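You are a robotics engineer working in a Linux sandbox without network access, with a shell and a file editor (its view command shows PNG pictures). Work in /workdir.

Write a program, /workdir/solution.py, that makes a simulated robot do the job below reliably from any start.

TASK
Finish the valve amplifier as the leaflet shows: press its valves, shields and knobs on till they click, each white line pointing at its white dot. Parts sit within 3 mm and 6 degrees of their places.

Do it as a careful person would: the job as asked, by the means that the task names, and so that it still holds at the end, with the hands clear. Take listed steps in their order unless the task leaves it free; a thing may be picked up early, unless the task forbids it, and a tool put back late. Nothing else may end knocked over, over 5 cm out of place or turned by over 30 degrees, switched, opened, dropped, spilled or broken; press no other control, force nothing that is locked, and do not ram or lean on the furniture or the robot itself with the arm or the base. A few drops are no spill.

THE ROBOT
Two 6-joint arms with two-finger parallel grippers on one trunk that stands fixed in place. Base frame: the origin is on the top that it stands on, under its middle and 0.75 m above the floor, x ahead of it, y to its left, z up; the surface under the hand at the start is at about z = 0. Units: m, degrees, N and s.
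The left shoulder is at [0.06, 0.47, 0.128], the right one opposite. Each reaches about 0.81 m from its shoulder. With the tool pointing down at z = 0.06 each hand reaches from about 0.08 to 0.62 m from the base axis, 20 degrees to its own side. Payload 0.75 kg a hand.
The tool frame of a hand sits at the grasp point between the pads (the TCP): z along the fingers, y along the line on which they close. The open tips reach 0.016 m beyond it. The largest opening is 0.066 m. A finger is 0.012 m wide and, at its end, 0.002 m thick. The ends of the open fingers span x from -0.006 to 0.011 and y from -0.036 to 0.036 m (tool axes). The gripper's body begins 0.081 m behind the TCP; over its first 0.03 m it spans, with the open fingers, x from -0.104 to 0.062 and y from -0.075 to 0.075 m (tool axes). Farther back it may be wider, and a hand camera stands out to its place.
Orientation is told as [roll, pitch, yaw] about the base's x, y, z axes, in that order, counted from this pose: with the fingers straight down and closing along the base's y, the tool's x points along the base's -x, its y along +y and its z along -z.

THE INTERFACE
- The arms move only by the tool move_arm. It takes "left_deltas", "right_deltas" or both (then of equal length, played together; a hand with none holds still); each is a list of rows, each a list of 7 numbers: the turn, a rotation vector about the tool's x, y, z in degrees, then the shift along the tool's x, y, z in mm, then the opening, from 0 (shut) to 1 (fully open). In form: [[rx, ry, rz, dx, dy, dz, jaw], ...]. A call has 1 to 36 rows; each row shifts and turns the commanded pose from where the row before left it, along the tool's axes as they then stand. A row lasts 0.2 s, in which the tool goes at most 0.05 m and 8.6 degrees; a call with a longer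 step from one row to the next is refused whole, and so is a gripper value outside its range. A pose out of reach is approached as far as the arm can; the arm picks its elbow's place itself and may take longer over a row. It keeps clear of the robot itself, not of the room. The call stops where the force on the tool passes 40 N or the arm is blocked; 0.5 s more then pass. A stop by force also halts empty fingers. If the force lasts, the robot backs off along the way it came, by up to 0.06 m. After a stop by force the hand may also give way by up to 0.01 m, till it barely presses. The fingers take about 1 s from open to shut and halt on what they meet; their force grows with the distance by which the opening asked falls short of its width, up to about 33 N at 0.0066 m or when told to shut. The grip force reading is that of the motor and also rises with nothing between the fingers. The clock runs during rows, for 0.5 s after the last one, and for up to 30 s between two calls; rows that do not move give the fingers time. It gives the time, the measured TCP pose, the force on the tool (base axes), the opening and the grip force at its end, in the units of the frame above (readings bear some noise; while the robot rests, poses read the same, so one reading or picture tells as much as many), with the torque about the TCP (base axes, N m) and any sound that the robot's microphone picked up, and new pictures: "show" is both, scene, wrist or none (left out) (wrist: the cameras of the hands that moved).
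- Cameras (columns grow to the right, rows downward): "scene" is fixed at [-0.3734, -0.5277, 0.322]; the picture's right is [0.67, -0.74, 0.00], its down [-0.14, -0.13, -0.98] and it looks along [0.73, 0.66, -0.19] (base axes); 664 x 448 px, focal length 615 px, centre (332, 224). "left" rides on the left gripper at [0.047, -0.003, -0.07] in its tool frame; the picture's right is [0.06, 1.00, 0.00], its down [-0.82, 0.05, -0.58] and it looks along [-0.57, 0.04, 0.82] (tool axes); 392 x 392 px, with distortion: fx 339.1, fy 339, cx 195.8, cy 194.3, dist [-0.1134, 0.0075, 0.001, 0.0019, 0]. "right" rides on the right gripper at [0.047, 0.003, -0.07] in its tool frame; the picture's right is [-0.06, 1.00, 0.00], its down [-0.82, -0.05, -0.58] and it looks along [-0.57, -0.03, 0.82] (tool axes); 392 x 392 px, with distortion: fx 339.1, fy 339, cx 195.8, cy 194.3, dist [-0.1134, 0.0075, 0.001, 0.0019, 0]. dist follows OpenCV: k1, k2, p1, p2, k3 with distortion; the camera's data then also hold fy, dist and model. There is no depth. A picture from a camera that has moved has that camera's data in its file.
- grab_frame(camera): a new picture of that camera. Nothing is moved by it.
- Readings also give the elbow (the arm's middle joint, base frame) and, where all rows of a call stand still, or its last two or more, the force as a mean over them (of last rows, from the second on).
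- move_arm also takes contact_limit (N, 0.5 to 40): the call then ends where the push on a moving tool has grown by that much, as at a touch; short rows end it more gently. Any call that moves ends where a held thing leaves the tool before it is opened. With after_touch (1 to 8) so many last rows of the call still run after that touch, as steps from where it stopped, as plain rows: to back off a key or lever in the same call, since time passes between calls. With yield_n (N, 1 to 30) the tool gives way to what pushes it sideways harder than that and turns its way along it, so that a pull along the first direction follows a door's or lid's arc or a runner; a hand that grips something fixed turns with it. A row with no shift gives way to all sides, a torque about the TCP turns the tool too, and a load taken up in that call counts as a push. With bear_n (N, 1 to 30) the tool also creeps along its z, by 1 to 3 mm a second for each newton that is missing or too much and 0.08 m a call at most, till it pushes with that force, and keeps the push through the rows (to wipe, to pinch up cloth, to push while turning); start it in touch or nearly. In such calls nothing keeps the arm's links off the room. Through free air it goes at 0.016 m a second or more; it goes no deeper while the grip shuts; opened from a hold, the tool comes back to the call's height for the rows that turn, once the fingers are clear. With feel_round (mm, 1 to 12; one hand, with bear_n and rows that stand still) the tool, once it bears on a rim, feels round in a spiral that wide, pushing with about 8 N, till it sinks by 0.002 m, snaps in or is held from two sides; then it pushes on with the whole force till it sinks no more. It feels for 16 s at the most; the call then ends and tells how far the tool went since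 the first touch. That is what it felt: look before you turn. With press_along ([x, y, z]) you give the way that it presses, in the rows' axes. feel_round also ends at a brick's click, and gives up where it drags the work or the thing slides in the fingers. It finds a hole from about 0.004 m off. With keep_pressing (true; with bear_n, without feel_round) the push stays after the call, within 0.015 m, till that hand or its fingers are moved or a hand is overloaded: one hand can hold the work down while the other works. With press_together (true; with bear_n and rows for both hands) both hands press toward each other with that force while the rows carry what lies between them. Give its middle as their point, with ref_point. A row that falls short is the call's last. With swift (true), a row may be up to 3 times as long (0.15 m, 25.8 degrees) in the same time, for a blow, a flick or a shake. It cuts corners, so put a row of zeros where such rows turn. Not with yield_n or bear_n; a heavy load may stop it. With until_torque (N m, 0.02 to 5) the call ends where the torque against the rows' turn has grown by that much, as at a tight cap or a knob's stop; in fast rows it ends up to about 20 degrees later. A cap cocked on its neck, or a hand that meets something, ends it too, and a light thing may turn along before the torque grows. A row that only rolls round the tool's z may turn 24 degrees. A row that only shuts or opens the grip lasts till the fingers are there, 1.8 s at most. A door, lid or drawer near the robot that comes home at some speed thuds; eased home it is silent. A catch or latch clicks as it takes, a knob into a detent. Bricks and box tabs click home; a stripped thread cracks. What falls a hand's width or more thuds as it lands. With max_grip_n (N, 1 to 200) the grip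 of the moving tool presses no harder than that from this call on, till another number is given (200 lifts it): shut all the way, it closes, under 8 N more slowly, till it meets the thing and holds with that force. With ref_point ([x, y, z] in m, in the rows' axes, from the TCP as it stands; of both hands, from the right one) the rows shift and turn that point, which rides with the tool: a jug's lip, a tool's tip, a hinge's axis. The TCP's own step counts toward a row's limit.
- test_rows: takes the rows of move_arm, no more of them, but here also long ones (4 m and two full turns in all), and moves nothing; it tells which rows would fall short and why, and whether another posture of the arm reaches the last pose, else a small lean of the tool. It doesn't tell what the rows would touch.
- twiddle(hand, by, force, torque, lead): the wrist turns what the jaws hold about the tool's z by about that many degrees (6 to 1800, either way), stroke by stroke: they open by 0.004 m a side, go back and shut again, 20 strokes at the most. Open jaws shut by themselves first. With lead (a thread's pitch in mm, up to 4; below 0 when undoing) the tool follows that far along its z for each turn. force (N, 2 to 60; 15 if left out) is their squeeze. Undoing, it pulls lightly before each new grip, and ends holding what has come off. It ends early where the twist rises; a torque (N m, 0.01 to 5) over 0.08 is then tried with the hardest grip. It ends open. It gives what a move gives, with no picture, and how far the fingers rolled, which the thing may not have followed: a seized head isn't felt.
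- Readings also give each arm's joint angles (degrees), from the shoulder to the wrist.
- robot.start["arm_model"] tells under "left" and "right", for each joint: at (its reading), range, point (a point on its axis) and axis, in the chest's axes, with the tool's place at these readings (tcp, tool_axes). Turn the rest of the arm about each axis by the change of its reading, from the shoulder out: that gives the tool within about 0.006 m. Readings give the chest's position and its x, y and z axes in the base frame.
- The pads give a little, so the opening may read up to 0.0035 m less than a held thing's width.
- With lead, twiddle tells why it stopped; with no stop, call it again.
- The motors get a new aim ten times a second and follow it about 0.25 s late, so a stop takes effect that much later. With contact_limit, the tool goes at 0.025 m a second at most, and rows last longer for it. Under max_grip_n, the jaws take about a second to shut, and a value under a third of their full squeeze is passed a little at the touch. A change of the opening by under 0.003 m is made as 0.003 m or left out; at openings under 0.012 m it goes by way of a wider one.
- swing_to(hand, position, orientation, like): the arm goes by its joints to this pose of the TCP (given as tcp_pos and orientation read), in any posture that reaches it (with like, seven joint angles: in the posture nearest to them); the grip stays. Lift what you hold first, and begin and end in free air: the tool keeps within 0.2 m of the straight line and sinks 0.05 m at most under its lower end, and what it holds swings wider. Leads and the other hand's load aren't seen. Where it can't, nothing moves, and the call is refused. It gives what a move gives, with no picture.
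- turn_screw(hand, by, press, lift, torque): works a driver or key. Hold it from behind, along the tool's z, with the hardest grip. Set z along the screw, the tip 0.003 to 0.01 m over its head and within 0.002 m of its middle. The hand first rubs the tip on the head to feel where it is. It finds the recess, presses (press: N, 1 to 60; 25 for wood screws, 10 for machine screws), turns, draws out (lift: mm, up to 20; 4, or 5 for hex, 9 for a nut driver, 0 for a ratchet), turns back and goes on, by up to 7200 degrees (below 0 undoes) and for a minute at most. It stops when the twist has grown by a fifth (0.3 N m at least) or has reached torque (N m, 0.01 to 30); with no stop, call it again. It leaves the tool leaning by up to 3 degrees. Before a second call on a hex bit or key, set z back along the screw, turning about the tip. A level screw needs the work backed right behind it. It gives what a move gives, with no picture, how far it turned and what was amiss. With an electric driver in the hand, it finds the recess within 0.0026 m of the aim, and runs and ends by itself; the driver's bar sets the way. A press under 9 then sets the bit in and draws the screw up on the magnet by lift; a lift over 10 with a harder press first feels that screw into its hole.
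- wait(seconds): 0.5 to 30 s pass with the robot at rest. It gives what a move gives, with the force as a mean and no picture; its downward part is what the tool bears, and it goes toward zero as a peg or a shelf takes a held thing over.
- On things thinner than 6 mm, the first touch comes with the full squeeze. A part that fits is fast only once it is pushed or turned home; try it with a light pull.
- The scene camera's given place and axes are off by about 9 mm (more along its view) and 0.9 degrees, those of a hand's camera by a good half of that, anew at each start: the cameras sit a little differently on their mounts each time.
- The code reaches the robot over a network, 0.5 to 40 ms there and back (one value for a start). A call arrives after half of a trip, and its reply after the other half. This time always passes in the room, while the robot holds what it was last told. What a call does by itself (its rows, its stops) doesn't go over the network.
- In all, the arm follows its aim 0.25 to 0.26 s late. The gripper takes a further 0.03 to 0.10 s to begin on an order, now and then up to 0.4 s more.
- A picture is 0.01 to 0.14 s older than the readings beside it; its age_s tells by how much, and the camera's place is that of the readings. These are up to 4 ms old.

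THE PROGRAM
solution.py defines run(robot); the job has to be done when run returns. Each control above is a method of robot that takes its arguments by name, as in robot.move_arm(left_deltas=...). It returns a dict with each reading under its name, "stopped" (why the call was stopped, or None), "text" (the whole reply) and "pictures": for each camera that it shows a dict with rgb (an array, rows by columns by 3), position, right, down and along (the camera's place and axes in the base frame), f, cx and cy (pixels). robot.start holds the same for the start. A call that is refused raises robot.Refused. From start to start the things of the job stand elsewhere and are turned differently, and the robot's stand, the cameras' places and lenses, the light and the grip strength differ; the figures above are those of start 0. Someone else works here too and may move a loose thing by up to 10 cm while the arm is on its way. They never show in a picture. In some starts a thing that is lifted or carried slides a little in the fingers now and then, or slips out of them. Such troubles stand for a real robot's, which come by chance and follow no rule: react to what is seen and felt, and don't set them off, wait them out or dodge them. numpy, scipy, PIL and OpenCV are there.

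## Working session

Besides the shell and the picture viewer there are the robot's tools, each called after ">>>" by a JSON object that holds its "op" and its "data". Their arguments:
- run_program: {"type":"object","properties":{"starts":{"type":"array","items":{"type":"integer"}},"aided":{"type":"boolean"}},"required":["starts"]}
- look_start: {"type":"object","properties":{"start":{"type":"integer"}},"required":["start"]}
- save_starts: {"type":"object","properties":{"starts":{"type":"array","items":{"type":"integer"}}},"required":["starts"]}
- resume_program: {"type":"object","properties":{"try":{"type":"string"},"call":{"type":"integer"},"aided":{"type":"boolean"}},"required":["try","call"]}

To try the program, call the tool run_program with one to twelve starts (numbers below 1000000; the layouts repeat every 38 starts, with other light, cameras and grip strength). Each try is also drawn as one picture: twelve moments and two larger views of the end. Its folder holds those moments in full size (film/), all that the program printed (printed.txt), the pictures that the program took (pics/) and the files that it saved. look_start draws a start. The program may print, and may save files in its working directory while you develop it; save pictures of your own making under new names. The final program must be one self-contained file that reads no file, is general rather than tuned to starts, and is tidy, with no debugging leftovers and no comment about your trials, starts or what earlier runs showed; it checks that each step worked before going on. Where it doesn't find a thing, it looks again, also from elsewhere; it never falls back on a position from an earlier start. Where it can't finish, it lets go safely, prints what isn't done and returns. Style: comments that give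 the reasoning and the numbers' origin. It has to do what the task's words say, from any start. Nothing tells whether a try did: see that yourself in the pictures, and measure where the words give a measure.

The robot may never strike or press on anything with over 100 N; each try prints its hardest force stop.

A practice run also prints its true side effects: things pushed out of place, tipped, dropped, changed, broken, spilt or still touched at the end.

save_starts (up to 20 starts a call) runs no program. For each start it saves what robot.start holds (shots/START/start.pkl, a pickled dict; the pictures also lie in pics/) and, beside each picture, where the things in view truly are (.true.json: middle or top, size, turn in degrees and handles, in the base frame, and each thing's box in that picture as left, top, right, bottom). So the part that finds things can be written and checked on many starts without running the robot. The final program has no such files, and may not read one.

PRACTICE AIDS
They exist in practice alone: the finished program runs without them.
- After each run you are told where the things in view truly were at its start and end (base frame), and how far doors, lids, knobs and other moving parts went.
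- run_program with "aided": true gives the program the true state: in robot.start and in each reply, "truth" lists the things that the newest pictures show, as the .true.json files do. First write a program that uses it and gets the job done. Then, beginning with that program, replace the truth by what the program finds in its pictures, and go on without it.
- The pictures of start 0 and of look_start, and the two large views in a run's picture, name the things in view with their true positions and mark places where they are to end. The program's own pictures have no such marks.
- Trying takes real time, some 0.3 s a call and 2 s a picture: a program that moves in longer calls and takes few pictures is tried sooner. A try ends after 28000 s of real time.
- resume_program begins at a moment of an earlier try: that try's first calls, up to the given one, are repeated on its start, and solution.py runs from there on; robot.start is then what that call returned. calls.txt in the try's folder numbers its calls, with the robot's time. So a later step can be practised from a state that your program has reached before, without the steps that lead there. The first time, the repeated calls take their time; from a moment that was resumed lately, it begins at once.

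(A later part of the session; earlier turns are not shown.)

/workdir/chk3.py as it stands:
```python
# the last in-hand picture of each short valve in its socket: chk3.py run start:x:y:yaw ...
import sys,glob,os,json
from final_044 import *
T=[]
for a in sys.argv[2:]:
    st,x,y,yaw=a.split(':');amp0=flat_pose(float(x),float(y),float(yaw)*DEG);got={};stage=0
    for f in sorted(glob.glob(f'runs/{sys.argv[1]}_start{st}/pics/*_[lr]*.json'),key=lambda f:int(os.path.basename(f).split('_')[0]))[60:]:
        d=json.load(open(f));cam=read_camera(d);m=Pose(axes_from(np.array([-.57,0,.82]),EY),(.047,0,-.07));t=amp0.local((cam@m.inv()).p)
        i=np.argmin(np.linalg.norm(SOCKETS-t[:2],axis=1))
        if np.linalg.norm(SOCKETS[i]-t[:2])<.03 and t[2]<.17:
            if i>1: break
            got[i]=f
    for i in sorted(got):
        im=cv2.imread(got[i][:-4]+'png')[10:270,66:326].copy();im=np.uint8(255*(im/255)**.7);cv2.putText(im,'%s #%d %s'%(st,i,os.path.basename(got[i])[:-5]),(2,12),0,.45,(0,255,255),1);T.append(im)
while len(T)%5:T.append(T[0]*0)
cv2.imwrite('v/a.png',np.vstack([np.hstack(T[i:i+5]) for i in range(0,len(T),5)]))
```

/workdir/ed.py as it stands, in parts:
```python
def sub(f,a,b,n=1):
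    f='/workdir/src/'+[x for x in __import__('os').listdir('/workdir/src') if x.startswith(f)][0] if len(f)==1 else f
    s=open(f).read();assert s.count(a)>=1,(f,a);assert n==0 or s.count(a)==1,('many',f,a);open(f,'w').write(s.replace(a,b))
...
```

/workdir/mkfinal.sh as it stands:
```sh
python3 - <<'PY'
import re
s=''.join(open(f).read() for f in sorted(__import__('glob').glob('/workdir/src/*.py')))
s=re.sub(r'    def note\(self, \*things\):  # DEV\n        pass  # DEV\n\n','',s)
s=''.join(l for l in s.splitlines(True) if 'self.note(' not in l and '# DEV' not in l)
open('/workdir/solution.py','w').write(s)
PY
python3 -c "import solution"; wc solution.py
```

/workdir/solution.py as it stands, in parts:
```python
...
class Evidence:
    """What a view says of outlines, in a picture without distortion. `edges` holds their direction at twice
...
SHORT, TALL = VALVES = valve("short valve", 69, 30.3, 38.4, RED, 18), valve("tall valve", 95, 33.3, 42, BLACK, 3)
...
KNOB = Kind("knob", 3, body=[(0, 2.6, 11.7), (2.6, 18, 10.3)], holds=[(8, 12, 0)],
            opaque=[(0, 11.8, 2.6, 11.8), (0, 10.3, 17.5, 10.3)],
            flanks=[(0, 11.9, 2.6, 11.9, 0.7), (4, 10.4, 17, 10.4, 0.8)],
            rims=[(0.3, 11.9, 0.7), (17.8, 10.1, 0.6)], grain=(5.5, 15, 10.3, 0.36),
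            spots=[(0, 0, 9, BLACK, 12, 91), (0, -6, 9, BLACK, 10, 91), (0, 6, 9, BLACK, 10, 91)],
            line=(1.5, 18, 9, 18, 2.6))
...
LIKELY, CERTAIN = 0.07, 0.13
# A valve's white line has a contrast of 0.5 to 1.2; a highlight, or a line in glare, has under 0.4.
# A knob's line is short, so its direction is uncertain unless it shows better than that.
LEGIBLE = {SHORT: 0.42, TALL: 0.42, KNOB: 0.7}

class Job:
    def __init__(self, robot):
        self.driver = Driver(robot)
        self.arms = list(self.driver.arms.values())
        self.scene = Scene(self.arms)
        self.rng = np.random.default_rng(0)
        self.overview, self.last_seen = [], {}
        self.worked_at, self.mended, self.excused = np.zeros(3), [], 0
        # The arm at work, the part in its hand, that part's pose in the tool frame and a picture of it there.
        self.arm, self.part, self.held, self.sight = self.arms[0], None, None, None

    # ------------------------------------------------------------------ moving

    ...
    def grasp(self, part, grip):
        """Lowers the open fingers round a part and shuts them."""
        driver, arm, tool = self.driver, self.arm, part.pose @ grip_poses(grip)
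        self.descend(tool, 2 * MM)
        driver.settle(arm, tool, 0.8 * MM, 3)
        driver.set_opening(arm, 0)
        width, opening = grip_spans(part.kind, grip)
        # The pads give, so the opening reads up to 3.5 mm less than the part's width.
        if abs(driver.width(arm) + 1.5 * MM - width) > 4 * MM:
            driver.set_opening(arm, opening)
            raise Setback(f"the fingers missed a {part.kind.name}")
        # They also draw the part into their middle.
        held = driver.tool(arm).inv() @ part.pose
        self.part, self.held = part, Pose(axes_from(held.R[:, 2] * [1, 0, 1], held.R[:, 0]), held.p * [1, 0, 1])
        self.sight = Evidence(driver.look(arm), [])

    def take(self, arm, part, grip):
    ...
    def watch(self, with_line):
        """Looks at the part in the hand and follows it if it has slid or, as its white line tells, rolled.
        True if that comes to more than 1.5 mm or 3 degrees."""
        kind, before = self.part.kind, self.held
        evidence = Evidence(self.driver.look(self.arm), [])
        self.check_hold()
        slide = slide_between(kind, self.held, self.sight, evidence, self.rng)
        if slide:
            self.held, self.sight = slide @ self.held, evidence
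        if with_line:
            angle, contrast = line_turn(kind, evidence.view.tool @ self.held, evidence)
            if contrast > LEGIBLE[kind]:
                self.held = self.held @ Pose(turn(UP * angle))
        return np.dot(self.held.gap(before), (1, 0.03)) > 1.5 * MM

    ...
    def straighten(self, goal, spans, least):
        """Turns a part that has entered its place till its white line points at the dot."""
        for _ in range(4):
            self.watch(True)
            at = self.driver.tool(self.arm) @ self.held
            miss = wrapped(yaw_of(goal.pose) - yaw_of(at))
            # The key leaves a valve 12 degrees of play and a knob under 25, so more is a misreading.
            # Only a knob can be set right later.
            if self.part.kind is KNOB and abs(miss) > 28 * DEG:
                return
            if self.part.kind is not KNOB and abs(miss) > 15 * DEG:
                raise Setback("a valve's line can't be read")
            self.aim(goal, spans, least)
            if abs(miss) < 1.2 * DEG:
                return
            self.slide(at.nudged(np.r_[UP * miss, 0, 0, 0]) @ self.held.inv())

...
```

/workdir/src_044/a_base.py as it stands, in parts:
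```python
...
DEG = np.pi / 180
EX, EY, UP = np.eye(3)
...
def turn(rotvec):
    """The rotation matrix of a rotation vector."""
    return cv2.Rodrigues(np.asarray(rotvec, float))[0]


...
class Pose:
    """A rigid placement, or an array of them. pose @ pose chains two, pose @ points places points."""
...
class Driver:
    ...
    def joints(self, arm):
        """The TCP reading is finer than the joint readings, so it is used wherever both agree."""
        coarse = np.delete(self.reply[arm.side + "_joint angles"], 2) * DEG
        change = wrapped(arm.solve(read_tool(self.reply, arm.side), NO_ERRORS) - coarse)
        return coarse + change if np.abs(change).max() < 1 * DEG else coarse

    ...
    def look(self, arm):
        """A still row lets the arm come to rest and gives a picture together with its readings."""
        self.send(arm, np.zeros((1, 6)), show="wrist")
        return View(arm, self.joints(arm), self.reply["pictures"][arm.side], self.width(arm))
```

```bash
cd /workdir && python3 - <<'PY'
import sys; sys.path.insert(0,'/workdir')
from ed import *
sub('f','''# A valve's white line has a contrast of 0.5 to 1.2; a highlight, or a line in glare, has under 0.4.
# A knob's line is short, so its direction is uncertain unless it shows better than that.
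LEGIBLE = {SHORT: 0.42, TALL: 0.42, KNOB: 0.7}''','''# A valve's white line has a contrast of about 0.8 from in front and 0.3 from the side; a highlight has less.
# A knob's line is short, so its direction is uncertain unless it shows well.
LEGIBLE = {SHORT: 0.28, TALL: 0.28, KNOB: 0.7}''')
sub('f','''        self.arm, self.part, self.held, self.sight = self.arms[0], None, None, None
''','''        self.arm, self.part, self.held, self.sight = self.arms[0], None, None, None
        self.line_read = False
''')
sub('f','''        self.sight = Evidence(driver.look(arm), [])
''','''        self.sight, self.line_read = Evidence(driver.look(arm), []), False
''')
sub('f','''                self.held = self.held @ Pose(turn(UP * angle))
''','''                self.held, self.line_read = self.held @ Pose(turn(UP * angle)), True
''')
sub('f','''            # Only a knob can be set right later.
''','''            # Only a knob can be set right later; a valve has to be taken anew, so that its line shows better.
''')
sub('f','''            if self.part.kind is not KNOB and abs(miss) > 15 * DEG:
''','''            if self.part.kind is not KNOB and (abs(miss) > 15 * DEG or not self.line_read):
                self.arm.barred.append(self.driver.joints(self.arm))
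''')
PY
sh mkfinal.sh; grep -n "note\|DEV" solution.py; awk 'length>120' solution.py; diff final_044.py solution.py; sed -n 158,168p src/a_base.py; sed -n 290,302p src/a_base.py; python3 chk3.py 046 219:.305:.05:-90 220:.351:.06:92 225:.305:.05:-90 226:.305:.163:-85
```

```text
  2276  15429 116504 solution.py
1588,1590c1588,1590
< # A valve's white line has a contrast of 0.5 to 1.2; a highlight, or a line in glare, has under 0.4.
< # A knob's line is short, so its direction is uncertain unless it shows better than that.
< LEGIBLE = {SHORT: 0.42, TALL: 0.42, KNOB: 0.7}
---
> # A valve's white line has a contrast of about 0.8 from in front and 0.3 from the side; a highlight has less.
> # A knob's line is short, so its direction is uncertain unless it shows well.
> LEGIBLE = {SHORT: 0.28, TALL: 0.28, KNOB: 0.7}
1602a1603
>         self.line_read = False
1923c1924
<         self.sight = Evidence(driver.look(arm), [])
---
>         self.sight, self.line_read = Evidence(driver.look(arm), []), False
1958c1959
<                 self.held = self.held @ Pose(turn(UP * angle))
---
>                 self.held, self.line_read = self.held @ Pose(turn(UP * angle)), True
1977c1978
<             # Only a knob can be set right later.
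---
>             # Only a knob can be set right later; a valve has to be taken anew, so that its line shows better.
1980c1981,1982
<             if self.part.kind is not KNOB and abs(miss) > 15 * DEG:
---
>             if self.part.kind is not KNOB and (abs(miss) > 15 * DEG or not self.line_read):
>                 self.arm.barred.append(self.driver.joints(self.arm))
        self.shoulder = np.add(start["chest position"], start["arm_model"][side]["point"][1])
        self.signs = np.array([-1, 1, 1, -1, 1, -1]) if side == "left" else np.ones(6)
        self.errors = NO_ERRORS
        self.opening, self.trim = FULL_OPENING, np.zeros(6)
        self.command, self.in_step = None, False
        # Postures that the arm has failed to get into.
        self.barred = []
        self.nominal_mount = read_tool(start, side).inv() @ read_camera(start["pictures"][side])

    def links(self, q, errors):
        """Elbow, wrist and tool pose."""
                self.receive(self.robot.move_arm(**{arm.side + "_deltas": deltas}, **options))
            except self.robot.Refused as refusal:
                raise Stopped(str(refusal)) from refusal
            for row in batch:
                arm.command = arm.command @ Pose(turn(row[:3] * DEG), row[3:] * MM)
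            reason = self.reply["stopped"]
            if not reason and ("out of reach" in self.reply["text"] or self.joints(arm)[2] < 13 * DEG):
                reason = "a pose is out of reach"
                arm.barred.append(self.joints(arm))
            if reason:
                self.take_command(arm)
                raise Stopped(reason)
```

View /workdir/v/a.png

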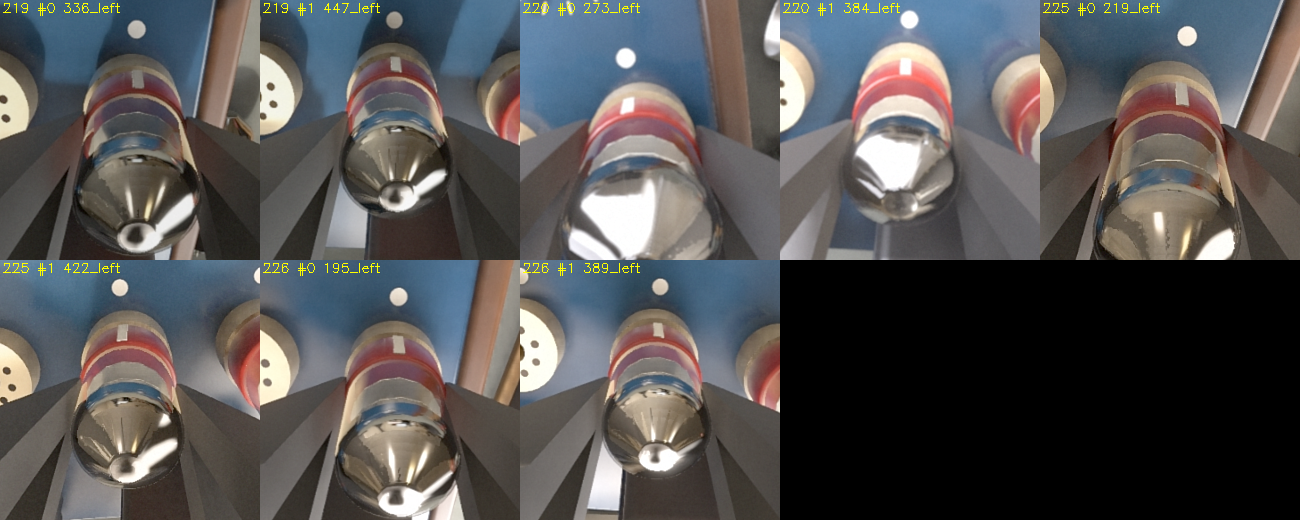

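```bash
cd /workdir && cp solution.py final_048.py && rm -rf src_048 && cp -r src src_048
```

```text
(no output)
```

>>> {"op": "run_program", "data": {"starts": [216,250,251,252,253,254,255,256,257,258,259,260]}}

```text
start 216: the program ran to its end; ended at 1667 s after 829 calls; force stops 0; side effects: none; picture: runs/048_start216/film.png
truly, at the start (base frame, m): valve amplifier middle [0.32, 0.02, 0.051], turned -92.0 degrees; short valve middle [0.257, 0.326, 0.015], turned 173.0 degrees; short valve middle [0.263, 0.187, 0.045], turned -86.0 degrees; tall valve middle [0.328, 0.254, 0.058], turned -86.0 degrees; tall valve middle [0.333, 0.192, 0.058], turned -86.0 degrees; valve shield middle [0.453, -0.153, 0.019], turned -179.0 degrees; valve shield middle [0.353, -0.253, 0.027], turned 117.0 degrees; pointer knob middle [0.245, -0.172, 0.017], turned -88.0 degrees; pointer knob middle [0.289, -0.211, 0.017], turned -88.0 degrees; pointer knob middle [0.266, -0.26, 0.017], turned 60.0 degrees; knob board middle [0.301, -0.211, 0.004], turned -88.0 degrees; valve board middle [0.296, 0.22, 0.012], turned -86.0 degrees; amplifier leaflet middle [0.579, 0.01, 0.133], turned -79.0 degrees; red patch lead middle [0.392, -0.362, 0.003]; orange t-shirt middle [0.384, 0.469, 0.034], its own corners (two of the hem, then the upper outer ends) [[0.464, 0.473, 0.001], [0.393, 0.461, 0.001], [0.331, 0.564, 0.001], [0.438, 0.408, 0.001]], the middle of its top edge [0.304, 0.481, 0.01], 17% lying open
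truly, at the end (base frame, m): valve amplifier middle [0.32, 0.02, 0.051], turned -92.0 degrees; short valve middle [0.318, 0.045, 0.086], turned -91.0 degrees; short valve middle [0.32, 0.095, 0.086], turned -91.0 degrees; tall valve middle [0.315, -0.055, 0.099], turned -92.0 degrees; tall valve middle [0.317, -0.006, 0.099], turned -92.0 degrees; valve shield middle [0.318, 0.045, 0.088], turned -126.0 degrees; valve shield middle [0.32, 0.095, 0.088], turned 0.0 degrees; pointer knob middle [0.26, 0.022, 0.061], turned -92.0 degrees; pointer knob middle [0.258, -0.04, 0.061], turned -91.0 degrees; pointer knob middle [0.261, 0.084, 0.061], turned -92.0 degrees; synthesizer tune knob middle [0.358, -0.546, 0.064], turned to 135.0 degrees (shut 0.0, open 270.0); synthesizer speed knob middle [0.358, -0.602, 0.064], turned to 135.0 degrees (shut 0.0, open 270.0); orange t-shirt middle [0.384, 0.469, 0.034], its own corners (two of the hem, then the upper outer ends) [[0.464, 0.473, 0.001], [0.393, 0.461, 0.001], [0.331, 0.564, 0.001], [0.438, 0.408, 0.001]], the middle of its top edge [0.304, 0.481, 0.01], 17% lying open; green plug middle [0.262, -0.466, 0.007], turned 90.0 degrees; green plug middle [0.262, -0.424, 0.007], turned 90.0 degrees; red plug middle [0.262, -0.383, 0.007], turned 90.0 degrees
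truly, parts that move: synthesizer tune knob turns from 0 (shut) to 270 (open) degrees: 135 at the start, 135 to 135 on the way, 135 at the end; synthesizer speed knob turns from 0 (shut) to 270 (open) degrees: 135 at the start, 135 to 135 on the way, 135 at the end
Setback: a shield has slid so that it can't be brought to its place.

start 250: the program ran to its end; ended at 2086 s after 1035 calls; force stops 0; side effects: none; picture: runs/048_start250/film.png
truly, at the start (base frame, m): valve amplifier middle [0.314, 0.048, 0.051], turned 2.0 degrees; short valve middle [0.23, 0.343, 0.015], turned -103.0 degrees; short valve middle [0.234, 0.181, 0.015], turned -89.0 degrees; tall valve middle [0.47, 0.322, 0.015], turned -179.0 degrees; tall valve middle [0.33, 0.234, 0.058], turned -90.0 degrees; valve shield middle [0.356, -0.135, 0.046], turned -98.0 degrees; valve shield middle [0.323, -0.213, 0.026], turned 178.0 degrees; pointer knob middle [0.279, -0.101, 0.017], turned -65.0 degrees; pointer knob middle [0.29, -0.16, 0.017], turned -98.0 degrees; pointer knob middle [0.196, -0.182, 0.011], turned 65.0 degrees; knob board middle [0.302, -0.162, 0.004], turned -98.0 degrees; valve board middle [0.295, 0.265, 0.012], turned -90.0 degrees; red plug middle [0.262, -0.291, 0.007], turned 90.0 degrees; red patch lead middle [0.392, -0.312, 0.003]; red plug middle [0.262, -0.333, 0.007], turned 90.0 degrees; green plug middle [0.262, -0.374, 0.007], turned 90.0 degrees
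truly, at the end (base frame, m): valve amplifier middle [0.314, 0.048, 0.051], turned 2.0 degrees; short valve middle [0.239, 0.043, 0.086], turned 2.0 degrees; short valve middle [0.289, 0.045, 0.086], turned 1.0 degrees; tall valve middle [0.389, 0.049, 0.099], turned 2.0 degrees; tall valve middle [0.34, 0.047, 0.099], turned 2.0 degrees; valve shield middle [0.289, 0.045, 0.088], turned -84.0 degrees; valve shield middle [0.239, 0.043, 0.088], turned -115.0 degrees; pointer knob middle [0.316, -0.012, 0.061], turned 2.0 degrees; pointer knob middle [0.254, -0.014, 0.061], turned 2.0 degrees; pointer knob middle [0.378, -0.01, 0.061], turned 2.0 degrees; synthesizer tune knob middle [0.358, -0.496, 0.064], turned to 135.0 degrees (shut 0.0, open 270.0); synthesizer speed knob middle [0.358, -0.552, 0.064], turned to 135.0 degrees (shut 0.0, open 270.0); synthesizer decay knob middle [0.358, -0.608, 0.064], turned to 135.0 degrees (shut 0.0, open 270.0); patch synthesizer middle [0.302, -0.58, 0.029], turned -90.0 degrees; orange t-shirt middle [0.384, 0.519, 0.034], its own corners (two of the hem, then the upper outer ends) [[0.464, 0.523, 0.001], [0.393, 0.511, 0.001], [0.331, 0.614, 0.001], [0.438, 0.458, 0.001]], the middle of its top edge [0.304, 0.531, 0.01], 17% lying open; green plug middle [0.262, -0.416, 0.007], turned 90.0 degrees
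truly, parts that move: synthesizer tune knob turns from 0 (shut) to 270 (open) degrees: 135 at the start, 135 to 135 on the way, 135 at the end; synthesizer speed knob turns from 0 (shut) to 270 (open) degrees: 135 at the start, 135 to 135 on the way, 135 at the end; synthesizer decay knob turns from 0 (shut) to 270 (open) degrees: 135 at the start, 135 to 135 on the way, 135 at the end
Setback: a fitted part has popped out.

start 251: the program ran to its end; ended at 2218 s after 1078 calls; force stops 0; side effects: none; picture: runs/048_start251/film.png
truly, at the start (base frame, m): valve amplifier middle [0.268, -0.026, 0.051], turned -89.0 degrees; short valve middle [0.21, 0.196, 0.045], turned -90.0 degrees; short valve middle [0.21, 0.134, 0.045], turned -90.0 degrees; tall valve middle [0.291, 0.288, 0.015], turned 13.0 degrees; tall valve middle [0.366, 0.159, 0.015], turned 89.0 degrees; valve shield middle [0.263, -0.223, 0.026], turned -102.0 degrees; valve shield middle [0.217, -0.277, 0.027], turned 144.0 degrees; pointer knob middle [0.162, -0.226, 0.017], turned -94.0 degrees; pointer knob middle [0.207, -0.219, 0.017], turned 34.0 degrees; pointer knob middle [0.159, -0.27, 0.017], turned 27.0 degrees; valve board middle [0.245, 0.165, 0.012], turned -90.0 degrees; knob board middle [0.214, -0.27, 0.004], turned -94.0 degrees; amplifier leaflet middle [0.521, -0.055, 0.133], turned -99.0 degrees; red patch lead middle [0.341, -0.412, 0.003]; red plug middle [0.212, -0.391, 0.007], turned 90.0 degrees; red plug middle [0.212, -0.433, 0.007], turned 90.0 degrees
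truly, at the end (base frame, m): valve amplifier middle [0.268, -0.026, 0.051], turned -89.0 degrees; short valve middle [0.265, 0.049, 0.086], turned -89.0 degrees; short valve middle [0.266, -0.001, 0.086], turned -88.0 degrees; tall valve middle [0.266, -0.101, 0.099], turned -88.0 degrees; tall valve middle [0.266, -0.052, 0.099], turned -90.0 degrees; valve shield middle [0.265, 0.049, 0.088], turned 14.0 degrees; valve shield middle [0.266, -0.001, 0.088], turned -71.0 degrees; pointer knob middle [0.208, -0.088, 0.061], turned -90.0 degrees; pointer knob middle [0.207, 0.036, 0.061], turned -89.0 degrees; pointer knob middle [0.208, -0.026, 0.061], turned -91.0 degrees; synthesizer tune knob middle [0.308, -0.596, 0.064], turned to 135.0 degrees (shut 0.0, open 270.0); orange t-shirt middle [0.335, 0.419, 0.034], its own corners (two of the hem, then the upper outer ends) [[0.414, 0.423, 0.001], [0.344, 0.411, 0.001], [0.281, 0.514, 0.001], [0.388, 0.357, 0.001]], the middle of its top edge [0.254, 0.431, 0.01], 17% lying open; synthesizer speed knob middle [0.308, -0.652, 0.064], turned to 135.0 degrees (shut 0.0, open 270.0); red plug middle [0.212, -0.433, 0.007], turned 90.0 degrees; red plug middle [0.212, -0.391, 0.007], turned 90.0 degrees; green patch lead middle [0.341, -0.495, 0.003]
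truly, parts that move: synthesizer tune knob turns from 0 (shut) to 270 (open) degrees: 135 at the start, 135 to 135 on the way, 135 at the end; synthesizer speed knob turns from 0 (shut) to 270 (open) degrees: 135 at the start, 135 to 135 on the way, 135 at the end
Setback: a knob has slid so that it can't be brought to its place.

start 252: the program ran to its end; ended at 2397 s after 1188 calls; force stops 0; side effects: none; picture: runs/048_start252/film.png
truly, at the start (base frame, m): valve amplifier middle [0.307, 0.037, 0.051], turned -174.0 degrees; short valve middle [0.298, 0.361, 0.015], turned 66.0 degrees; short valve middle [0.263, 0.233, 0.045], turned -90.0 degrees; tall valve middle [0.371, 0.365, 0.015], turned 86.0 degrees; tall valve middle [0.333, 0.234, 0.058], turned -90.0 degrees; valve shield middle [0.345, -0.128, 0.046], turned -90.0 degrees; valve shield middle [0.366, -0.189, 0.026], turned -146.0 degrees; pointer knob middle [0.206, -0.095, 0.013], turned -112.0 degrees; pointer knob middle [0.298, -0.117, 0.017], turned 32.0 degrees; knob board middle [0.295, -0.162, 0.004], turned -90.0 degrees; valve board middle [0.297, 0.265, 0.012], turned -90.0 degrees; red patch lead middle [0.391, -0.312, 0.003]; green plug middle [0.262, -0.374, 0.007], turned 90.0 degrees; amplifier leaflet middle [0.588, 0.074, 0.133], turned -83.0 degrees; green patch lead middle [0.391, -0.395, 0.003]; orange t-shirt middle [0.385, 0.519, 0.034], its own corners (two of the hem, then the upper outer ends) [[0.464, 0.523, 0.001], [0.394, 0.511, 0.001], [0.331, 0.614, 0.001], [0.438, 0.457, 0.001]], the middle of its top edge [0.304, 0.531, 0.01], 17% lying open
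truly, at the end (base frame, m): valve amplifier middle [0.307, 0.037, 0.051], turned -174.0 degrees; tall valve middle [0.232, 0.031, 0.099], turned -172.0 degrees; tall valve middle [0.28, 0.037, 0.099], turned -174.0 degrees; valve shield middle [0.331, 0.042, 0.088], turned 114.0 degrees; valve shield middle [0.381, 0.047, 0.088], turned -128.0 degrees; pointer knob middle [0.239, 0.09, 0.061], turned -174.0 degrees; pointer knob middle [0.362, 0.103, 0.061], turned -174.0 degrees; pointer knob middle [0.3, 0.097, 0.061], turned -175.0 degrees; synthesizer tune knob middle [0.358, -0.496, 0.064], turned to 135.0 degrees (shut 0.0, open 270.0); synthesizer speed knob middle [0.358, -0.552, 0.064], turned to 135.0 degrees (shut 0.0, open 270.0); synthesizer decay knob middle [0.358, -0.608, 0.064], turned to 135.0 degrees (shut 0.0, open 270.0); patch synthesizer middle [0.302, -0.58, 0.029], turned -90.0 degrees; orange t-shirt middle [0.385, 0.519, 0.034], its own corners (two of the hem, then the upper outer ends) [[0.464, 0.523, 0.001], [0.394, 0.511, 0.001], [0.331, 0.614, 0.001], [0.438, 0.457, 0.001]], the middle of its top edge [0.304, 0.531, 0.01], 17% lying open; green plug middle [0.262, -0.416, 0.007], turned 90.0 degrees; green plug middle [0.262, -0.374, 0.007], turned 90.0 degrees; synthesizer level knob middle [0.358, -0.664, 0.064], turned to 135.0 degrees (shut 0.0, open 270.0)
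truly, parts that move: synthesizer tune knob turns from 0 (shut) to 270 (open) degrees: 135 at the start, 135 to 135 on the way, 135 at the end; synthesizer speed knob turns from 0 (shut) to 270 (open) degrees: 135 at the start, 135 to 135 on the way, 135 at the end; synthesizer decay knob turns from 0 (shut) to 270 (open) degrees: 135 at the start, 135 to 135 on the way, 135 at the end; synthesizer level knob turns from 0 (shut) to 270 (open) degrees: 135 at the start, 135 to 135 on the way, 135 at the end
Setback: a shield has slid so that it can't be brought to its place.
Setback: the hand met something on its way down.
Setback: a knob is not where it was.

start 253: the program ran to its end; ended at 1381 s after 690 calls; force stops 0; side effects: none; picture: runs/048_start253/film.png
truly, at the start (base frame, m): valve amplifier middle [0.312, 0.07, 0.051], turned 1.0 degrees; short valve middle [0.261, 0.276, 0.045], turned -89.0 degrees; short valve middle [0.262, 0.215, 0.045], turned -89.0 degrees; tall valve middle [0.331, 0.278, 0.058], turned -89.0 degrees; tall valve middle [0.332, 0.216, 0.058], turned -89.0 degrees; valve shield middle [0.428, -0.122, 0.019], turned -5.0 degrees; valve shield middle [0.388, -0.246, 0.018], turned -63.0 degrees; pointer knob middle [0.223, -0.13, 0.017], turned 148.0 degrees; pointer knob middle [0.312, -0.124, 0.017], turned 8.0 degrees; pointer knob middle [0.234, -0.201, 0.017], turned -96.0 degrees; knob board middle [0.293, -0.167, 0.004], turned -96.0 degrees; valve board middle [0.296, 0.246, 0.012], turned -89.0 degrees; amplifier leaflet middle [0.58, 0.086, 0.133], turned -90.0 degrees; red plug middle [0.262, -0.291, 0.007], turned 90.0 degrees; red patch lead middle [0.391, -0.312, 0.003]; red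 plug middle [0.262, -0.333, 0.007], turned 90.0 degrees
truly, at the end (base frame, m): valve amplifier middle [0.312, 0.07, 0.051], turned 1.0 degrees; short valve middle [0.287, 0.069, 0.086], turned 1.0 degrees; short valve middle [0.237, 0.068, 0.086], turned 1.0 degrees; tall valve middle [0.387, 0.069, 0.099], turned 1.0 degrees; tall valve middle [0.338, 0.069, 0.099], turned 0.0 degrees; valve shield middle [0.287, 0.068, 0.088], turned 63.0 degrees; valve shield middle [0.237, 0.068, 0.088], turned -102.0 degrees; pointer knob middle [0.313, 0.01, 0.061], turned 0.0 degrees; pointer knob middle [0.375, 0.011, 0.061], turned 0.0 degrees; synthesizer tune knob middle [0.358, -0.496, 0.064], turned to 135.0 degrees (shut 0.0, open 270.0); synthesizer speed knob middle [0.358, -0.552, 0.064], turned to 135.0 degrees (shut 0.0, open 270.0); synthesizer decay knob middle [0.358, -0.608, 0.064], turned to 135.0 degrees (shut 0.0, open 270.0); patch synthesizer middle [0.302, -0.58, 0.029], turned -90.0 degrees; green plug middle [0.262, -0.416, 0.007], turned 90.0 degrees; orange t-shirt middle [0.385, 0.519, 0.034], its own corners (two of the hem, then the upper outer ends) [[0.464, 0.523, 0.001], [0.394, 0.511, 0.001], [0.331, 0.614, 0.001], [0.438, 0.457, 0.001]], the middle of its top edge [0.304, 0.531, 0.01], 17% lying open; green plug middle [0.262, -0.374, 0.007], turned 90.0 degrees
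truly, parts that move: synthesizer tune knob turns from 0 (shut) to 270 (open) degrees: 135 at the start, 135 to 135 on the way, 135 at the end; synthesizer speed knob turns from 0 (shut) to 270 (open) degrees: 135 at the start, 135 to 135 on the way, 135 at the end; synthesizer decay knob turns from 0 (shut) to 270 (open) degrees: 135 at the start, 135 to 135 on the way, 135 at the end
Setback: a fitted part has popped out.

start 254: the program ran to its end; ended at 2065 s after 1014 calls; force stops 0; side effects: none; picture: runs/048_start254/film.png
truly, at the start (base frame, m): valve amplifier middle [0.32, 0.02, 0.051], turned -92.0 degrees; short valve middle [0.257, 0.326, 0.015], turned 173.0 degrees; short valve middle [0.263, 0.187, 0.045], turned -86.0 degrees; tall valve middle [0.328, 0.254, 0.058], turned -86.0 degrees; tall valve middle [0.333, 0.192, 0.058], turned -86.0 degrees; valve shield middle [0.453, -0.153, 0.019], turned -179.0 degrees; valve shield middle [0.353, -0.253, 0.027], turned 117.0 degrees; pointer knob middle [0.245, -0.172, 0.017], turned -88.0 degrees; pointer knob middle [0.289, -0.211, 0.017], turned -88.0 degrees; pointer knob middle [0.266, -0.26, 0.017], turned 60.0 degrees; knob board middle [0.301, -0.211, 0.004], turned -88.0 degrees; valve board middle [0.296, 0.22, 0.012], turned -86.0 degrees; amplifier leaflet middle [0.579, 0.01, 0.133], turned -79.0 degrees; red plug middle [0.262, -0.341, 0.007], turned 90.0 degrees; red patch lead middle [0.392, -0.362, 0.003]; red plug middle [0.262, -0.383, 0.007], turned 90.0 degrees
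truly, at the end (base frame, m): valve amplifier middle [0.32, 0.02, 0.051], turned -92.0 degrees; valve shield middle [0.32, 0.095, 0.088], turned 14.0 degrees; pointer knob middle [0.261, 0.084, 0.061], turned -90.0 degrees; pointer knob middle [0.258, -0.04, 0.061], turned -91.0 degrees; pointer knob middle [0.26, 0.022, 0.061], turned -93.0 degrees; synthesizer tune knob middle [0.358, -0.546, 0.064], turned to 135.0 degrees (shut 0.0, open 270.0); synthesizer speed knob middle [0.358, -0.602, 0.064], turned to 135.0 degrees (shut 0.0, open 270.0); orange t-shirt middle [0.384, 0.469, 0.034], its own corners (two of the hem, then the upper outer ends) [[0.464, 0.473, 0.001], [0.393, 0.461, 0.001], [0.331, 0.564, 0.001], [0.438, 0.408, 0.001]], the middle of its top edge [0.304, 0.481, 0.01], 17% lying open; green plug middle [0.262, -0.466, 0.007], turned 90.0 degrees; green plug middle [0.262, -0.424, 0.007], turned 90.0 degrees; red plug middle [0.262, -0.383, 0.007], turned 90.0 degrees; synthesizer decay knob middle [0.358, -0.658, 0.064], turned to 135.0 degrees (shut 0.0, open 270.0); patch synthesizer middle [0.302, -0.63, 0.029], turned -90.0 degrees; red plug middle [0.262, -0.341, 0.007], turned 90.0 degrees; green patch lead middle [0.392, -0.444, 0.003]; red patch lead middle [0.392, -0.362, 0.003]
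truly, parts that move: synthesizer tune knob turns from 0 (shut) to 270 (open) degrees: 135 at the start, 135 to 135 on the way, 135 at the end; synthesizer speed knob turns from 0 (shut) to 270 (open) degrees: 135 at the start, 135 to 135 on the way, 135 at the end; synthesizer decay knob turns from 0 (shut) to 270 (open) degrees: 135 at the start, 135 to 135 on the way, 135 at the end
Setback: a knob has slid so that it can't be brought to its place.
Setback: a knob is not where it was.
Setback: a knob has slid so that it can't be brought to its place.

start 255: the program ran to its end; ended at 2556 s after 1227 calls; force stops 0; side effects: none; picture: runs/048_start255/film.png
truly, at the start (base frame, m): valve amplifier middle [0.305, -0.05, 0.051], turned -90.0 degrees; short valve middle [0.153, 0.218, 0.015], turned 8.0 degrees; short valve middle [0.268, 0.086, 0.015], turned -91.0 degrees; tall valve middle [0.412, 0.245, 0.015], turned 101.0 degrees; tall valve middle [0.505, 0.137, 0.015], turned 5.0 degrees; valve shield middle [0.328, -0.24, 0.027], turned 162.0 degrees; valve shield middle [0.345, -0.334, 0.026], turned -102.0 degrees; pointer knob middle [0.274, -0.232, 0.017], turned 161.0 degrees; pointer knob middle [0.303, -0.186, 0.013], turned 13.0 degrees; pointer knob middle [0.219, -0.317, 0.017], turned 5.0 degrees; valve board middle [0.295, 0.165, 0.012], turned -90.0 degrees; knob board middle [0.292, -0.26, 0.004], turned -93.0 degrees; amplifier leaflet middle [0.548, -0.137, 0.133], turned -88.0 degrees; red plug middle [0.262, -0.391, 0.007], turned 90.0 degrees; red plug middle [0.262, -0.433, 0.007], turned 90.0 degrees; red patch lead middle [0.391, -0.412, 0.003]
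truly, at the end (base frame, m): valve amplifier middle [0.305, -0.05, 0.051], turned -90.0 degrees; short valve middle [0.303, 0.025, 0.086], turned -89.0 degrees; short valve middle [0.303, -0.025, 0.086], turned -90.0 degrees; tall valve middle [0.303, -0.076, 0.099], turned -90.0 degrees; tall valve middle [0.303, -0.125, 0.099], turned -88.0 degrees; valve shield middle [0.303, 0.025, 0.088], turned 89.0 degrees; valve shield middle [0.303, -0.025, 0.088], turned 96.0 degrees; pointer knob middle [0.245, -0.05, 0.061], turned -90.0 degrees; pointer knob middle [0.245, -0.112, 0.061], turned -91.0 degrees; pointer knob middle [0.245, 0.012, 0.061], turned -91.0 degrees; synthesizer tune knob middle [0.358, -0.596, 0.064], turned to 135.0 degrees (shut 0.0, open 270.0); green plug middle [0.262, -0.474, 0.007], turned 90.0 degrees; red plug middle [0.262, -0.433, 0.007], turned 90.0 degrees; orange t-shirt middle [0.385, 0.419, 0.034], its own corners (two of the hem, then the upper outer ends) [[0.464, 0.423, 0.001], [0.394, 0.411, 0.001], [0.331, 0.514, 0.001], [0.438, 0.357, 0.001]], the middle of its top edge [0.304, 0.431, 0.01], 17% lying open; green plug middle [0.262, -0.516, 0.007], turned 90.0 degrees; red plug middle [0.262, -0.391, 0.007], turned 90.0 degrees
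truly, parts that move: synthesizer tune knob turns from 0 (shut) to 270 (open) degrees: 135 at the start, 135 to 135 on the way, 135 at the end; synthesizer speed knob turns from 0 (shut) to 270 (open) degrees: 135 at the start, 135 to 135 on the way, 135 at the end

start 256: the program ran to its end; ended at 2594 s after 1244 calls; force stops 0; side effects: none; picture: runs/048_start256/film.png
truly, at the start (base frame, m): valve amplifier middle [0.305, 0.05, 0.051], turned -90.0 degrees; short valve middle [0.26, 0.296, 0.045], turned -90.0 degrees; short valve middle [0.195, 0.238, 0.015], turned -173.0 degrees; tall valve middle [0.33, 0.296, 0.058], turned -90.0 degrees; tall valve middle [0.323, 0.185, 0.015], turned 87.0 degrees; valve shield middle [0.367, -0.127, 0.026], turned -119.0 degrees; valve shield middle [0.358, -0.209, 0.026], turned -61.0 degrees; pointer knob middle [0.242, -0.12, 0.017], turned 172.0 degrees; pointer knob middle [0.294, -0.072, 0.011], turned -172.0 degrees; pointer knob middle [0.275, -0.176, 0.017], turned -173.0 degrees; knob board middle [0.308, -0.162, 0.004], turned -77.0 degrees; valve board middle [0.295, 0.265, 0.012], turned -90.0 degrees; amplifier leaflet middle [0.553, 0.064, 0.133], turned -93.0 degrees; red plug middle [0.262, -0.291, 0.007], turned 90.0 degrees; red plug middle [0.262, -0.333, 0.007], turned 90.0 degrees; red patch lead middle [0.392, -0.312, 0.003]
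truly, at the end (base frame, m): valve amplifier middle [0.305, 0.05, 0.051], turned -90.0 degrees; short valve middle [0.303, 0.125, 0.086], turned -89.0 degrees; short valve middle [0.303, 0.075, 0.086], turned -89.0 degrees; tall valve middle [0.303, 0.024, 0.099], turned -89.0 degrees; tall valve middle [0.303, -0.025, 0.099], turned -90.0 degrees; valve shield middle [0.303, 0.075, 0.088], turned -138.0 degrees; valve shield middle [0.303, 0.125, 0.088], turned 180.0 degrees; pointer knob middle [0.245, 0.112, 0.061], turned -90.0 degrees; pointer knob middle [0.245, -0.012, 0.061], turned -90.0 degrees; pointer knob middle [0.245, 0.05, 0.061], turned -91.0 degrees; synthesizer tune knob middle [0.358, -0.496, 0.064], turned to 135.0 degrees (shut 0.0, open 270.0); synthesizer speed knob middle [0.358, -0.552, 0.064], turned to 135.0 degrees (shut 0.0, open 270.0); synthesizer decay knob middle [0.358, -0.608, 0.064], turned to 135.0 degrees (shut 0.0, open 270.0); patch synthesizer middle [0.302, -0.58, 0.029], turned -90.0 degrees; orange t-shirt middle [0.384, 0.519, 0.034], its own corners (two of the hem, then the upper outer ends) [[0.464, 0.523, 0.001], [0.393, 0.511, 0.001], [0.331, 0.614, 0.001], [0.438, 0.458, 0.001]], the middle of its top edge [0.304, 0.531, 0.01], 17% lying open; green plug middle [0.262, -0.416, 0.007], turned 90.0 degrees
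truly, parts that move: synthesizer tune knob turns from 0 (shut) to 270 (open) degrees: 135 at the start, 135 to 135 on the way, 135 at the end; synthesizer speed knob turns from 0 (shut) to 270 (open) degrees: 135 at the start, 135 to 135 on the way, 135 at the end; synthesizer decay knob turns from 0 (shut) to 270 (open) degrees: 135 at the start, 135 to 135 on the way, 135 at the end
Setback: a tall valve is not where it was.
Setback: a knob has been moved.

start 257: the program ran to its end; ended at 2103 s after 1029 calls; force stops 0; side effects: none; picture: runs/048_start257/film.png
truly, at the start (base frame, m): valve amplifier middle [0.305, 0.05, 0.051], turned -90.0 degrees; short valve middle [0.19, 0.291, 0.015], turned -176.0 degrees; short valve middle [0.271, 0.187, 0.038], turned -87.0 degrees; tall valve middle [0.33, 0.296, 0.058], turned -90.0 degrees; tall valve middle [0.368, 0.176, 0.015], turned -89.0 degrees; valve shield middle [0.374, -0.136, 0.026], turned 98.0 degrees; valve shield middle [0.317, -0.208, 0.026], turned 169.0 degrees; pointer knob middle [0.216, -0.091, 0.009], turned -1.0 degrees; pointer knob middle [0.288, -0.154, 0.017], turned -106.0 degrees; pointer knob middle [0.232, -0.193, 0.017], turned -104.0 degrees; valve board middle [0.295, 0.265, 0.012], turned -90.0 degrees; knob board middle [0.295, -0.167, 0.004], turned -104.0 degrees; amplifier leaflet middle [0.581, 0.139, 0.133], turned -98.0 degrees; red plug middle [0.262, -0.291, 0.007], turned 90.0 degrees; red patch lead middle [0.392, -0.312, 0.003]; red plug middle [0.262, -0.333, 0.007], turned 90.0 degrees
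truly, at the end (base frame, m): valve amplifier middle [0.305, 0.05, 0.051], turned -90.0 degrees; short valve middle [0.303, 0.075, 0.086], turned -90.0 degrees; short valve middle [0.303, 0.125, 0.086], turned -90.0 degrees; tall valve middle [0.303, 0.024, 0.099], turned -90.0 degrees; tall valve middle [0.303, -0.025, 0.099], turned -91.0 degrees; valve shield middle [0.303, 0.075, 0.088], turned -162.0 degrees; valve shield middle [0.303, 0.125, 0.088], turned -15.0 degrees; pointer knob middle [0.245, -0.012, 0.061], turned -93.0 degrees; pointer knob middle [0.245, 0.112, 0.061], turned -89.0 degrees; pointer knob middle [0.245, 0.05, 0.061], turned -89.0 degrees; synthesizer tune knob middle [0.358, -0.496, 0.064], turned to 135.0 degrees (shut 0.0, open 270.0); synthesizer speed knob middle [0.358, -0.552, 0.064], turned to 135.0 degrees (shut 0.0, open 270.0); synthesizer decay knob middle [0.358, -0.608, 0.064], turned to 135.0 degrees (shut 0.0, open 270.0); patch synthesizer middle [0.302, -0.58, 0.029], turned -90.0 degrees; orange t-shirt middle [0.384, 0.519, 0.034], its own corners (two of the hem, then the upper outer ends) [[0.464, 0.523, 0.001], [0.393, 0.511, 0.001], [0.331, 0.614, 0.001], [0.438, 0.458, 0.001]], the middle of its top edge [0.304, 0.531, 0.01], 17% lying open; green plug middle [0.262, -0.416, 0.007], turned 90.0 degrees
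truly, parts that move: synthesizer tune knob turns from 0 (shut) to 270 (open) degrees: 135 at the start, 135 to 135 on the way, 135 at the end; synthesizer speed knob turns from 0 (shut) to 270 (open) degrees: 135 at the start, 135 to 135 on the way, 135 at the end; synthesizer decay knob turns from 0 (shut) to 270 (open) degrees: 135 at the start, 135 to 135 on the way, 135 at the end

start 258: the program ran to its end; ended at 2279 s after 1115 calls; force stops 0; side effects: none; picture: runs/048_start258/film.png
truly, at the start (base frame, m): valve amplifier middle [0.351, 0.06, 0.051], turned 92.0 degrees; short valve middle [0.189, 0.397, 0.015], turned -74.0 degrees; short valve middle [0.177, 0.231, 0.015], turned -172.0 degrees; tall valve middle [0.33, 0.296, 0.058], turned -90.0 degrees; tall valve middle [0.33, 0.234, 0.058], turned -90.0 degrees; valve shield middle [0.368, -0.108, 0.026], turned 148.0 degrees; valve shield middle [0.343, -0.204, 0.046], turned -97.0 degrees; pointer knob middle [0.238, -0.158, 0.017], turned 176.0 degrees; pointer knob middle [0.314, -0.081, 0.011], turned -177.0 degrees; pointer knob middle [0.238, -0.198, 0.017], turned -97.0 degrees; knob board middle [0.298, -0.164, 0.004], turned -97.0 degrees; valve board middle [0.295, 0.265, 0.012], turned -90.0 degrees; red plug middle [0.262, -0.291, 0.007], turned 90.0 degrees; red patch lead middle [0.392, -0.312, 0.003]; red plug middle [0.262, -0.333, 0.007], turned 90.0 degrees; amplifier leaflet middle [0.58, 0.135, 0.133], turned -95.0 degrees
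truly, at the end (base frame, m): valve amplifier middle [0.351, 0.06, 0.051], turned 92.0 degrees; tall valve middle [0.352, 0.086, 0.099], turned 93.0 degrees; tall valve middle [0.35, 0.135, 0.099], turned 91.0 degrees; valve shield middle [0.355, -0.015, 0.088], turned -12.0 degrees; valve shield middle [0.354, 0.035, 0.088], turned -7.0 degrees; pointer knob middle [0.413, 0.0, 0.061], turned 92.0 degrees; pointer knob middle [0.409, 0.124, 0.061], turned 92.0 degrees; pointer knob middle [0.411, 0.062, 0.061], turned 92.0 degrees; synthesizer tune knob middle [0.358, -0.496, 0.064], turned to 135.0 degrees (shut 0.0, open 270.0); synthesizer speed knob middle [0.358, -0.552, 0.064], turned to 135.0 degrees (shut 0.0, open 270.0); synthesizer decay knob middle [0.358, -0.608, 0.064], turned to 135.0 degrees (shut 0.0, open 270.0); patch synthesizer middle [0.302, -0.58, 0.029], turned -90.0 degrees; orange t-shirt middle [0.384, 0.519, 0.034], its own corners (two of the hem, then the upper outer ends) [[0.464, 0.523, 0.001], [0.393, 0.511, 0.001], [0.331, 0.614, 0.001], [0.438, 0.458, 0.001]], the middle of its top edge [0.304, 0.531, 0.01], 17% lying open; green plug middle [0.262, -0.416, 0.007], turned 90.0 degrees; green plug middle [0.262, -0.374, 0.007], turned 90.0 degrees; synthesizer level knob middle [0.358, -0.664, 0.064], turned to 135.0 degrees (shut 0.0, open 270.0)
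truly, parts that move: synthesizer tune knob turns from 0 (shut) to 270 (open) degrees: 135 at the start, 135 to 135 on the way, 135 at the end; synthesizer speed knob turns from 0 (shut) to 270 (open) degrees: 135 at the start, 135 to 135 on the way, 135 at the end; synthesizer decay knob turns from 0 (shut) to 270 (open) degrees: 135 at the start, 135 to 135 on the way, 135 at the end; synthesizer level knob turns from 0 (shut) to 270 (open) degrees: 135 at the start, 135 to 135 on the way, 135 at the end
Setback: a knob is not where it was.

start 259: the program ran to its end; ended at 1601 s after 788 calls; force stops 0; side effects: none; picture: runs/048_start259/film.png
truly, at the start (base frame, m): valve amplifier middle [0.301, 0.107, 0.051], turned -16.0 degrees; short valve middle [0.266, 0.421, 0.015], turned -4.0 degrees; short valve middle [0.262, 0.284, 0.045], turned -90.0 degrees; tall valve middle [0.333, 0.345, 0.058], turned -90.0 degrees; tall valve middle [0.332, 0.283, 0.058], turned -90.0 degrees; valve shield middle [0.361, -0.074, 0.026], turned -137.0 degrees; valve shield middle [0.308, -0.149, 0.026], turned 110.0 degrees; pointer knob middle [0.254, -0.065, 0.017], turned 109.0 degrees; pointer knob middle [0.289, -0.126, 0.017], turned -85.0 degrees; pointer knob middle [0.235, -0.157, 0.017], turned -80.0 degrees; knob board middle [0.301, -0.125, 0.004], turned -85.0 degrees; amplifier leaflet middle [0.554, 0.052, 0.133], turned -91.0 degrees; valve board middle [0.298, 0.314, 0.012], turned -90.0 degrees; red plug middle [0.262, -0.241, 0.007], turned 90.0 degrees; red plug middle [0.262, -0.283, 0.007], turned 90.0 degrees; red patch lead middle [0.392, -0.262, 0.003]
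truly, at the end (base frame, m): valve amplifier middle [0.301, 0.107, 0.051], turned -16.0 degrees; short valve middle [0.277, 0.112, 0.086], turned -16.0 degrees; short valve middle [0.228, 0.125, 0.086], turned -15.0 degrees; tall valve middle [0.326, 0.098, 0.099], turned -16.0 degrees; tall valve middle [0.373, 0.085, 0.099], turned -17.0 degrees; valve shield middle [0.277, 0.112, 0.088], turned 68.0 degrees; valve shield middle [0.228, 0.125, 0.088], turned -17.0 degrees; pointer knob middle [0.345, 0.033, 0.061], turned -17.0 degrees; pointer knob middle [0.225, 0.066, 0.061], turned -17.0 degrees; pointer knob middle [0.285, 0.049, 0.061], turned -17.0 degrees; synthesizer tune knob middle [0.358, -0.446, 0.064], turned to 135.0 degrees (shut 0.0, open 270.0); synthesizer speed knob middle [0.358, -0.502, 0.064], turned to 135.0 degrees (shut 0.0, open 270.0); synthesizer decay knob middle [0.358, -0.558, 0.064], turned to 135.0 degrees (shut 0.0, open 270.0); patch synthesizer middle [0.302, -0.53, 0.029], turned -90.0 degrees; synthesizer level knob middle [0.358, -0.614, 0.064], turned to 135.0 degrees (shut 0.0, open 270.0); orange t-shirt middle [0.384, 0.569, 0.034], its own corners (two of the hem, then the upper outer ends) [[0.464, 0.573, 0.001], [0.393, 0.561, 0.001], [0.331, 0.664, 0.001], [0.438, 0.508, 0.001]], the middle of its top edge [0.304, 0.581, 0.01], 17% lying open
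truly, parts that move: synthesizer tune knob turns from 0 (shut) to 270 (open) degrees: 135 at the start, 135 to 135 on the way, 135 at the end; synthesizer speed knob turns from 0 (shut) to 270 (open) degrees: 135 at the start, 135 to 135 on the way, 135 at the end; synthesizer decay knob turns from 0 (shut) to 270 (open) degrees: 135 at the start, 135 to 135 on the way, 135 at the end; synthesizer level knob turns from 0 (shut) to 270 (open) degrees: 135 at the start, 135 to 135 on the way, 135 at the end

start 260: the program ran to its end; ended at 1712 s after 853 calls; force stops 0; side effects: none; picture: runs/048_start260/film.png
truly, at the start (base frame, m): valve amplifier middle [0.32, 0.076, 0.051], turned -87.0 degrees; short valve middle [0.263, 0.32, 0.045], turned -87.0 degrees; short valve middle [0.105, 0.203, 0.015], turned -177.0 degrees; tall valve middle [0.352, 0.429, 0.015], turned -92.0 degrees; tall valve middle [0.336, 0.261, 0.058], turned -87.0 degrees; valve shield middle [0.331, -0.109, 0.027], turned -103.0 degrees; valve shield middle [0.35, -0.192, 0.046], turned -91.0 degrees; pointer knob middle [0.265, -0.102, 0.017], turned 147.0 degrees; pointer knob middle [0.289, -0.157, 0.017], turned -91.0 degrees; pointer knob middle [0.236, -0.206, 0.017], turned -144.0 degrees; knob board middle [0.301, -0.157, 0.004], turned -91.0 degrees; valve board middle [0.299, 0.291, 0.012], turned -87.0 degrees; amplifier leaflet middle [0.566, 0.07, 0.133], turned -86.0 degrees; red patch lead middle [0.391, -0.312, 0.003]; green plug middle [0.262, -0.374, 0.007], turned 90.0 degrees; orange t-shirt middle [0.385, 0.519, 0.034], its own corners (two of the hem, then the upper outer ends) [[0.464, 0.523, 0.001], [0.394, 0.511, 0.001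], [0.331, 0.614, 0.001], [0.438, 0.457, 0.001]], the middle of its top edge [0.304, 0.531, 0.01], 17% lying open
truly, at the end (base frame, m): valve amplifier middle [0.32, 0.076, 0.051], turned -87.0 degrees; tall valve middle [0.321, 0.001, 0.099], turned -87.0 degrees; tall valve middle [0.319, 0.05, 0.099], turned -87.0 degrees; valve shield middle [0.314, 0.151, 0.088], turned 20.0 degrees; valve shield middle [0.317, 0.101, 0.088], turned -177.0 degrees; pointer knob middle [0.26, 0.073, 0.061], turned -87.0 degrees; pointer knob middle [0.263, 0.011, 0.061], turned -88.0 degrees; pointer knob middle [0.257, 0.135, 0.061], turned -86.0 degrees; synthesizer tune knob middle [0.358, -0.496, 0.064], turned to 135.0 degrees (shut 0.0, open 270.0); synthesizer speed knob middle [0.358, -0.552, 0.064], turned to 135.0 degrees (shut 0.0, open 270.0); synthesizer decay knob middle [0.358, -0.608, 0.064], turned to 135.0 degrees (shut 0.0, open 270.0); patch synthesizer middle [0.302, -0.58, 0.029], turned -90.0 degrees; orange t-shirt middle [0.384, 0.518, 0.032], its own corners (two of the hem, then the upper outer ends) [[0.464, 0.523, 0.001], [0.394, 0.511, 0.001], [0.331, 0.614, 0.001], [0.438, 0.457, 0.001]], the middle of its top edge [0.304, 0.53, 0.009], 17% lying open; green plug middle [0.262, -0.416, 0.007], turned 90.0 degrees; green plug middle [0.262, -0.374, 0.007], turned 90.0 degrees; synthesizer level knob middle [0.358, -0.664, 0.064], turned to 135.0 degrees (shut 0.0, open 270.0)
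truly, parts that move: synthesizer tune knob turns from 0 (shut) to 270 (open) degrees: 135 at the start, 135 to 135 on the way, 135 at the end; synthesizer speed knob turns from 0 (shut) to 270 (open) degrees: 135 at the start, 135 to 135 on the way, 135 at the end; synthesizer decay knob turns from 0 (shut) to 270 (open) degrees: 135 at the start, 135 to 135 on the way, 135 at the end; synthesizer level knob turns from 0 (shut) to 270 (open) degrees: 135 at the start, 135 to 135 on the way, 135 at the end
```

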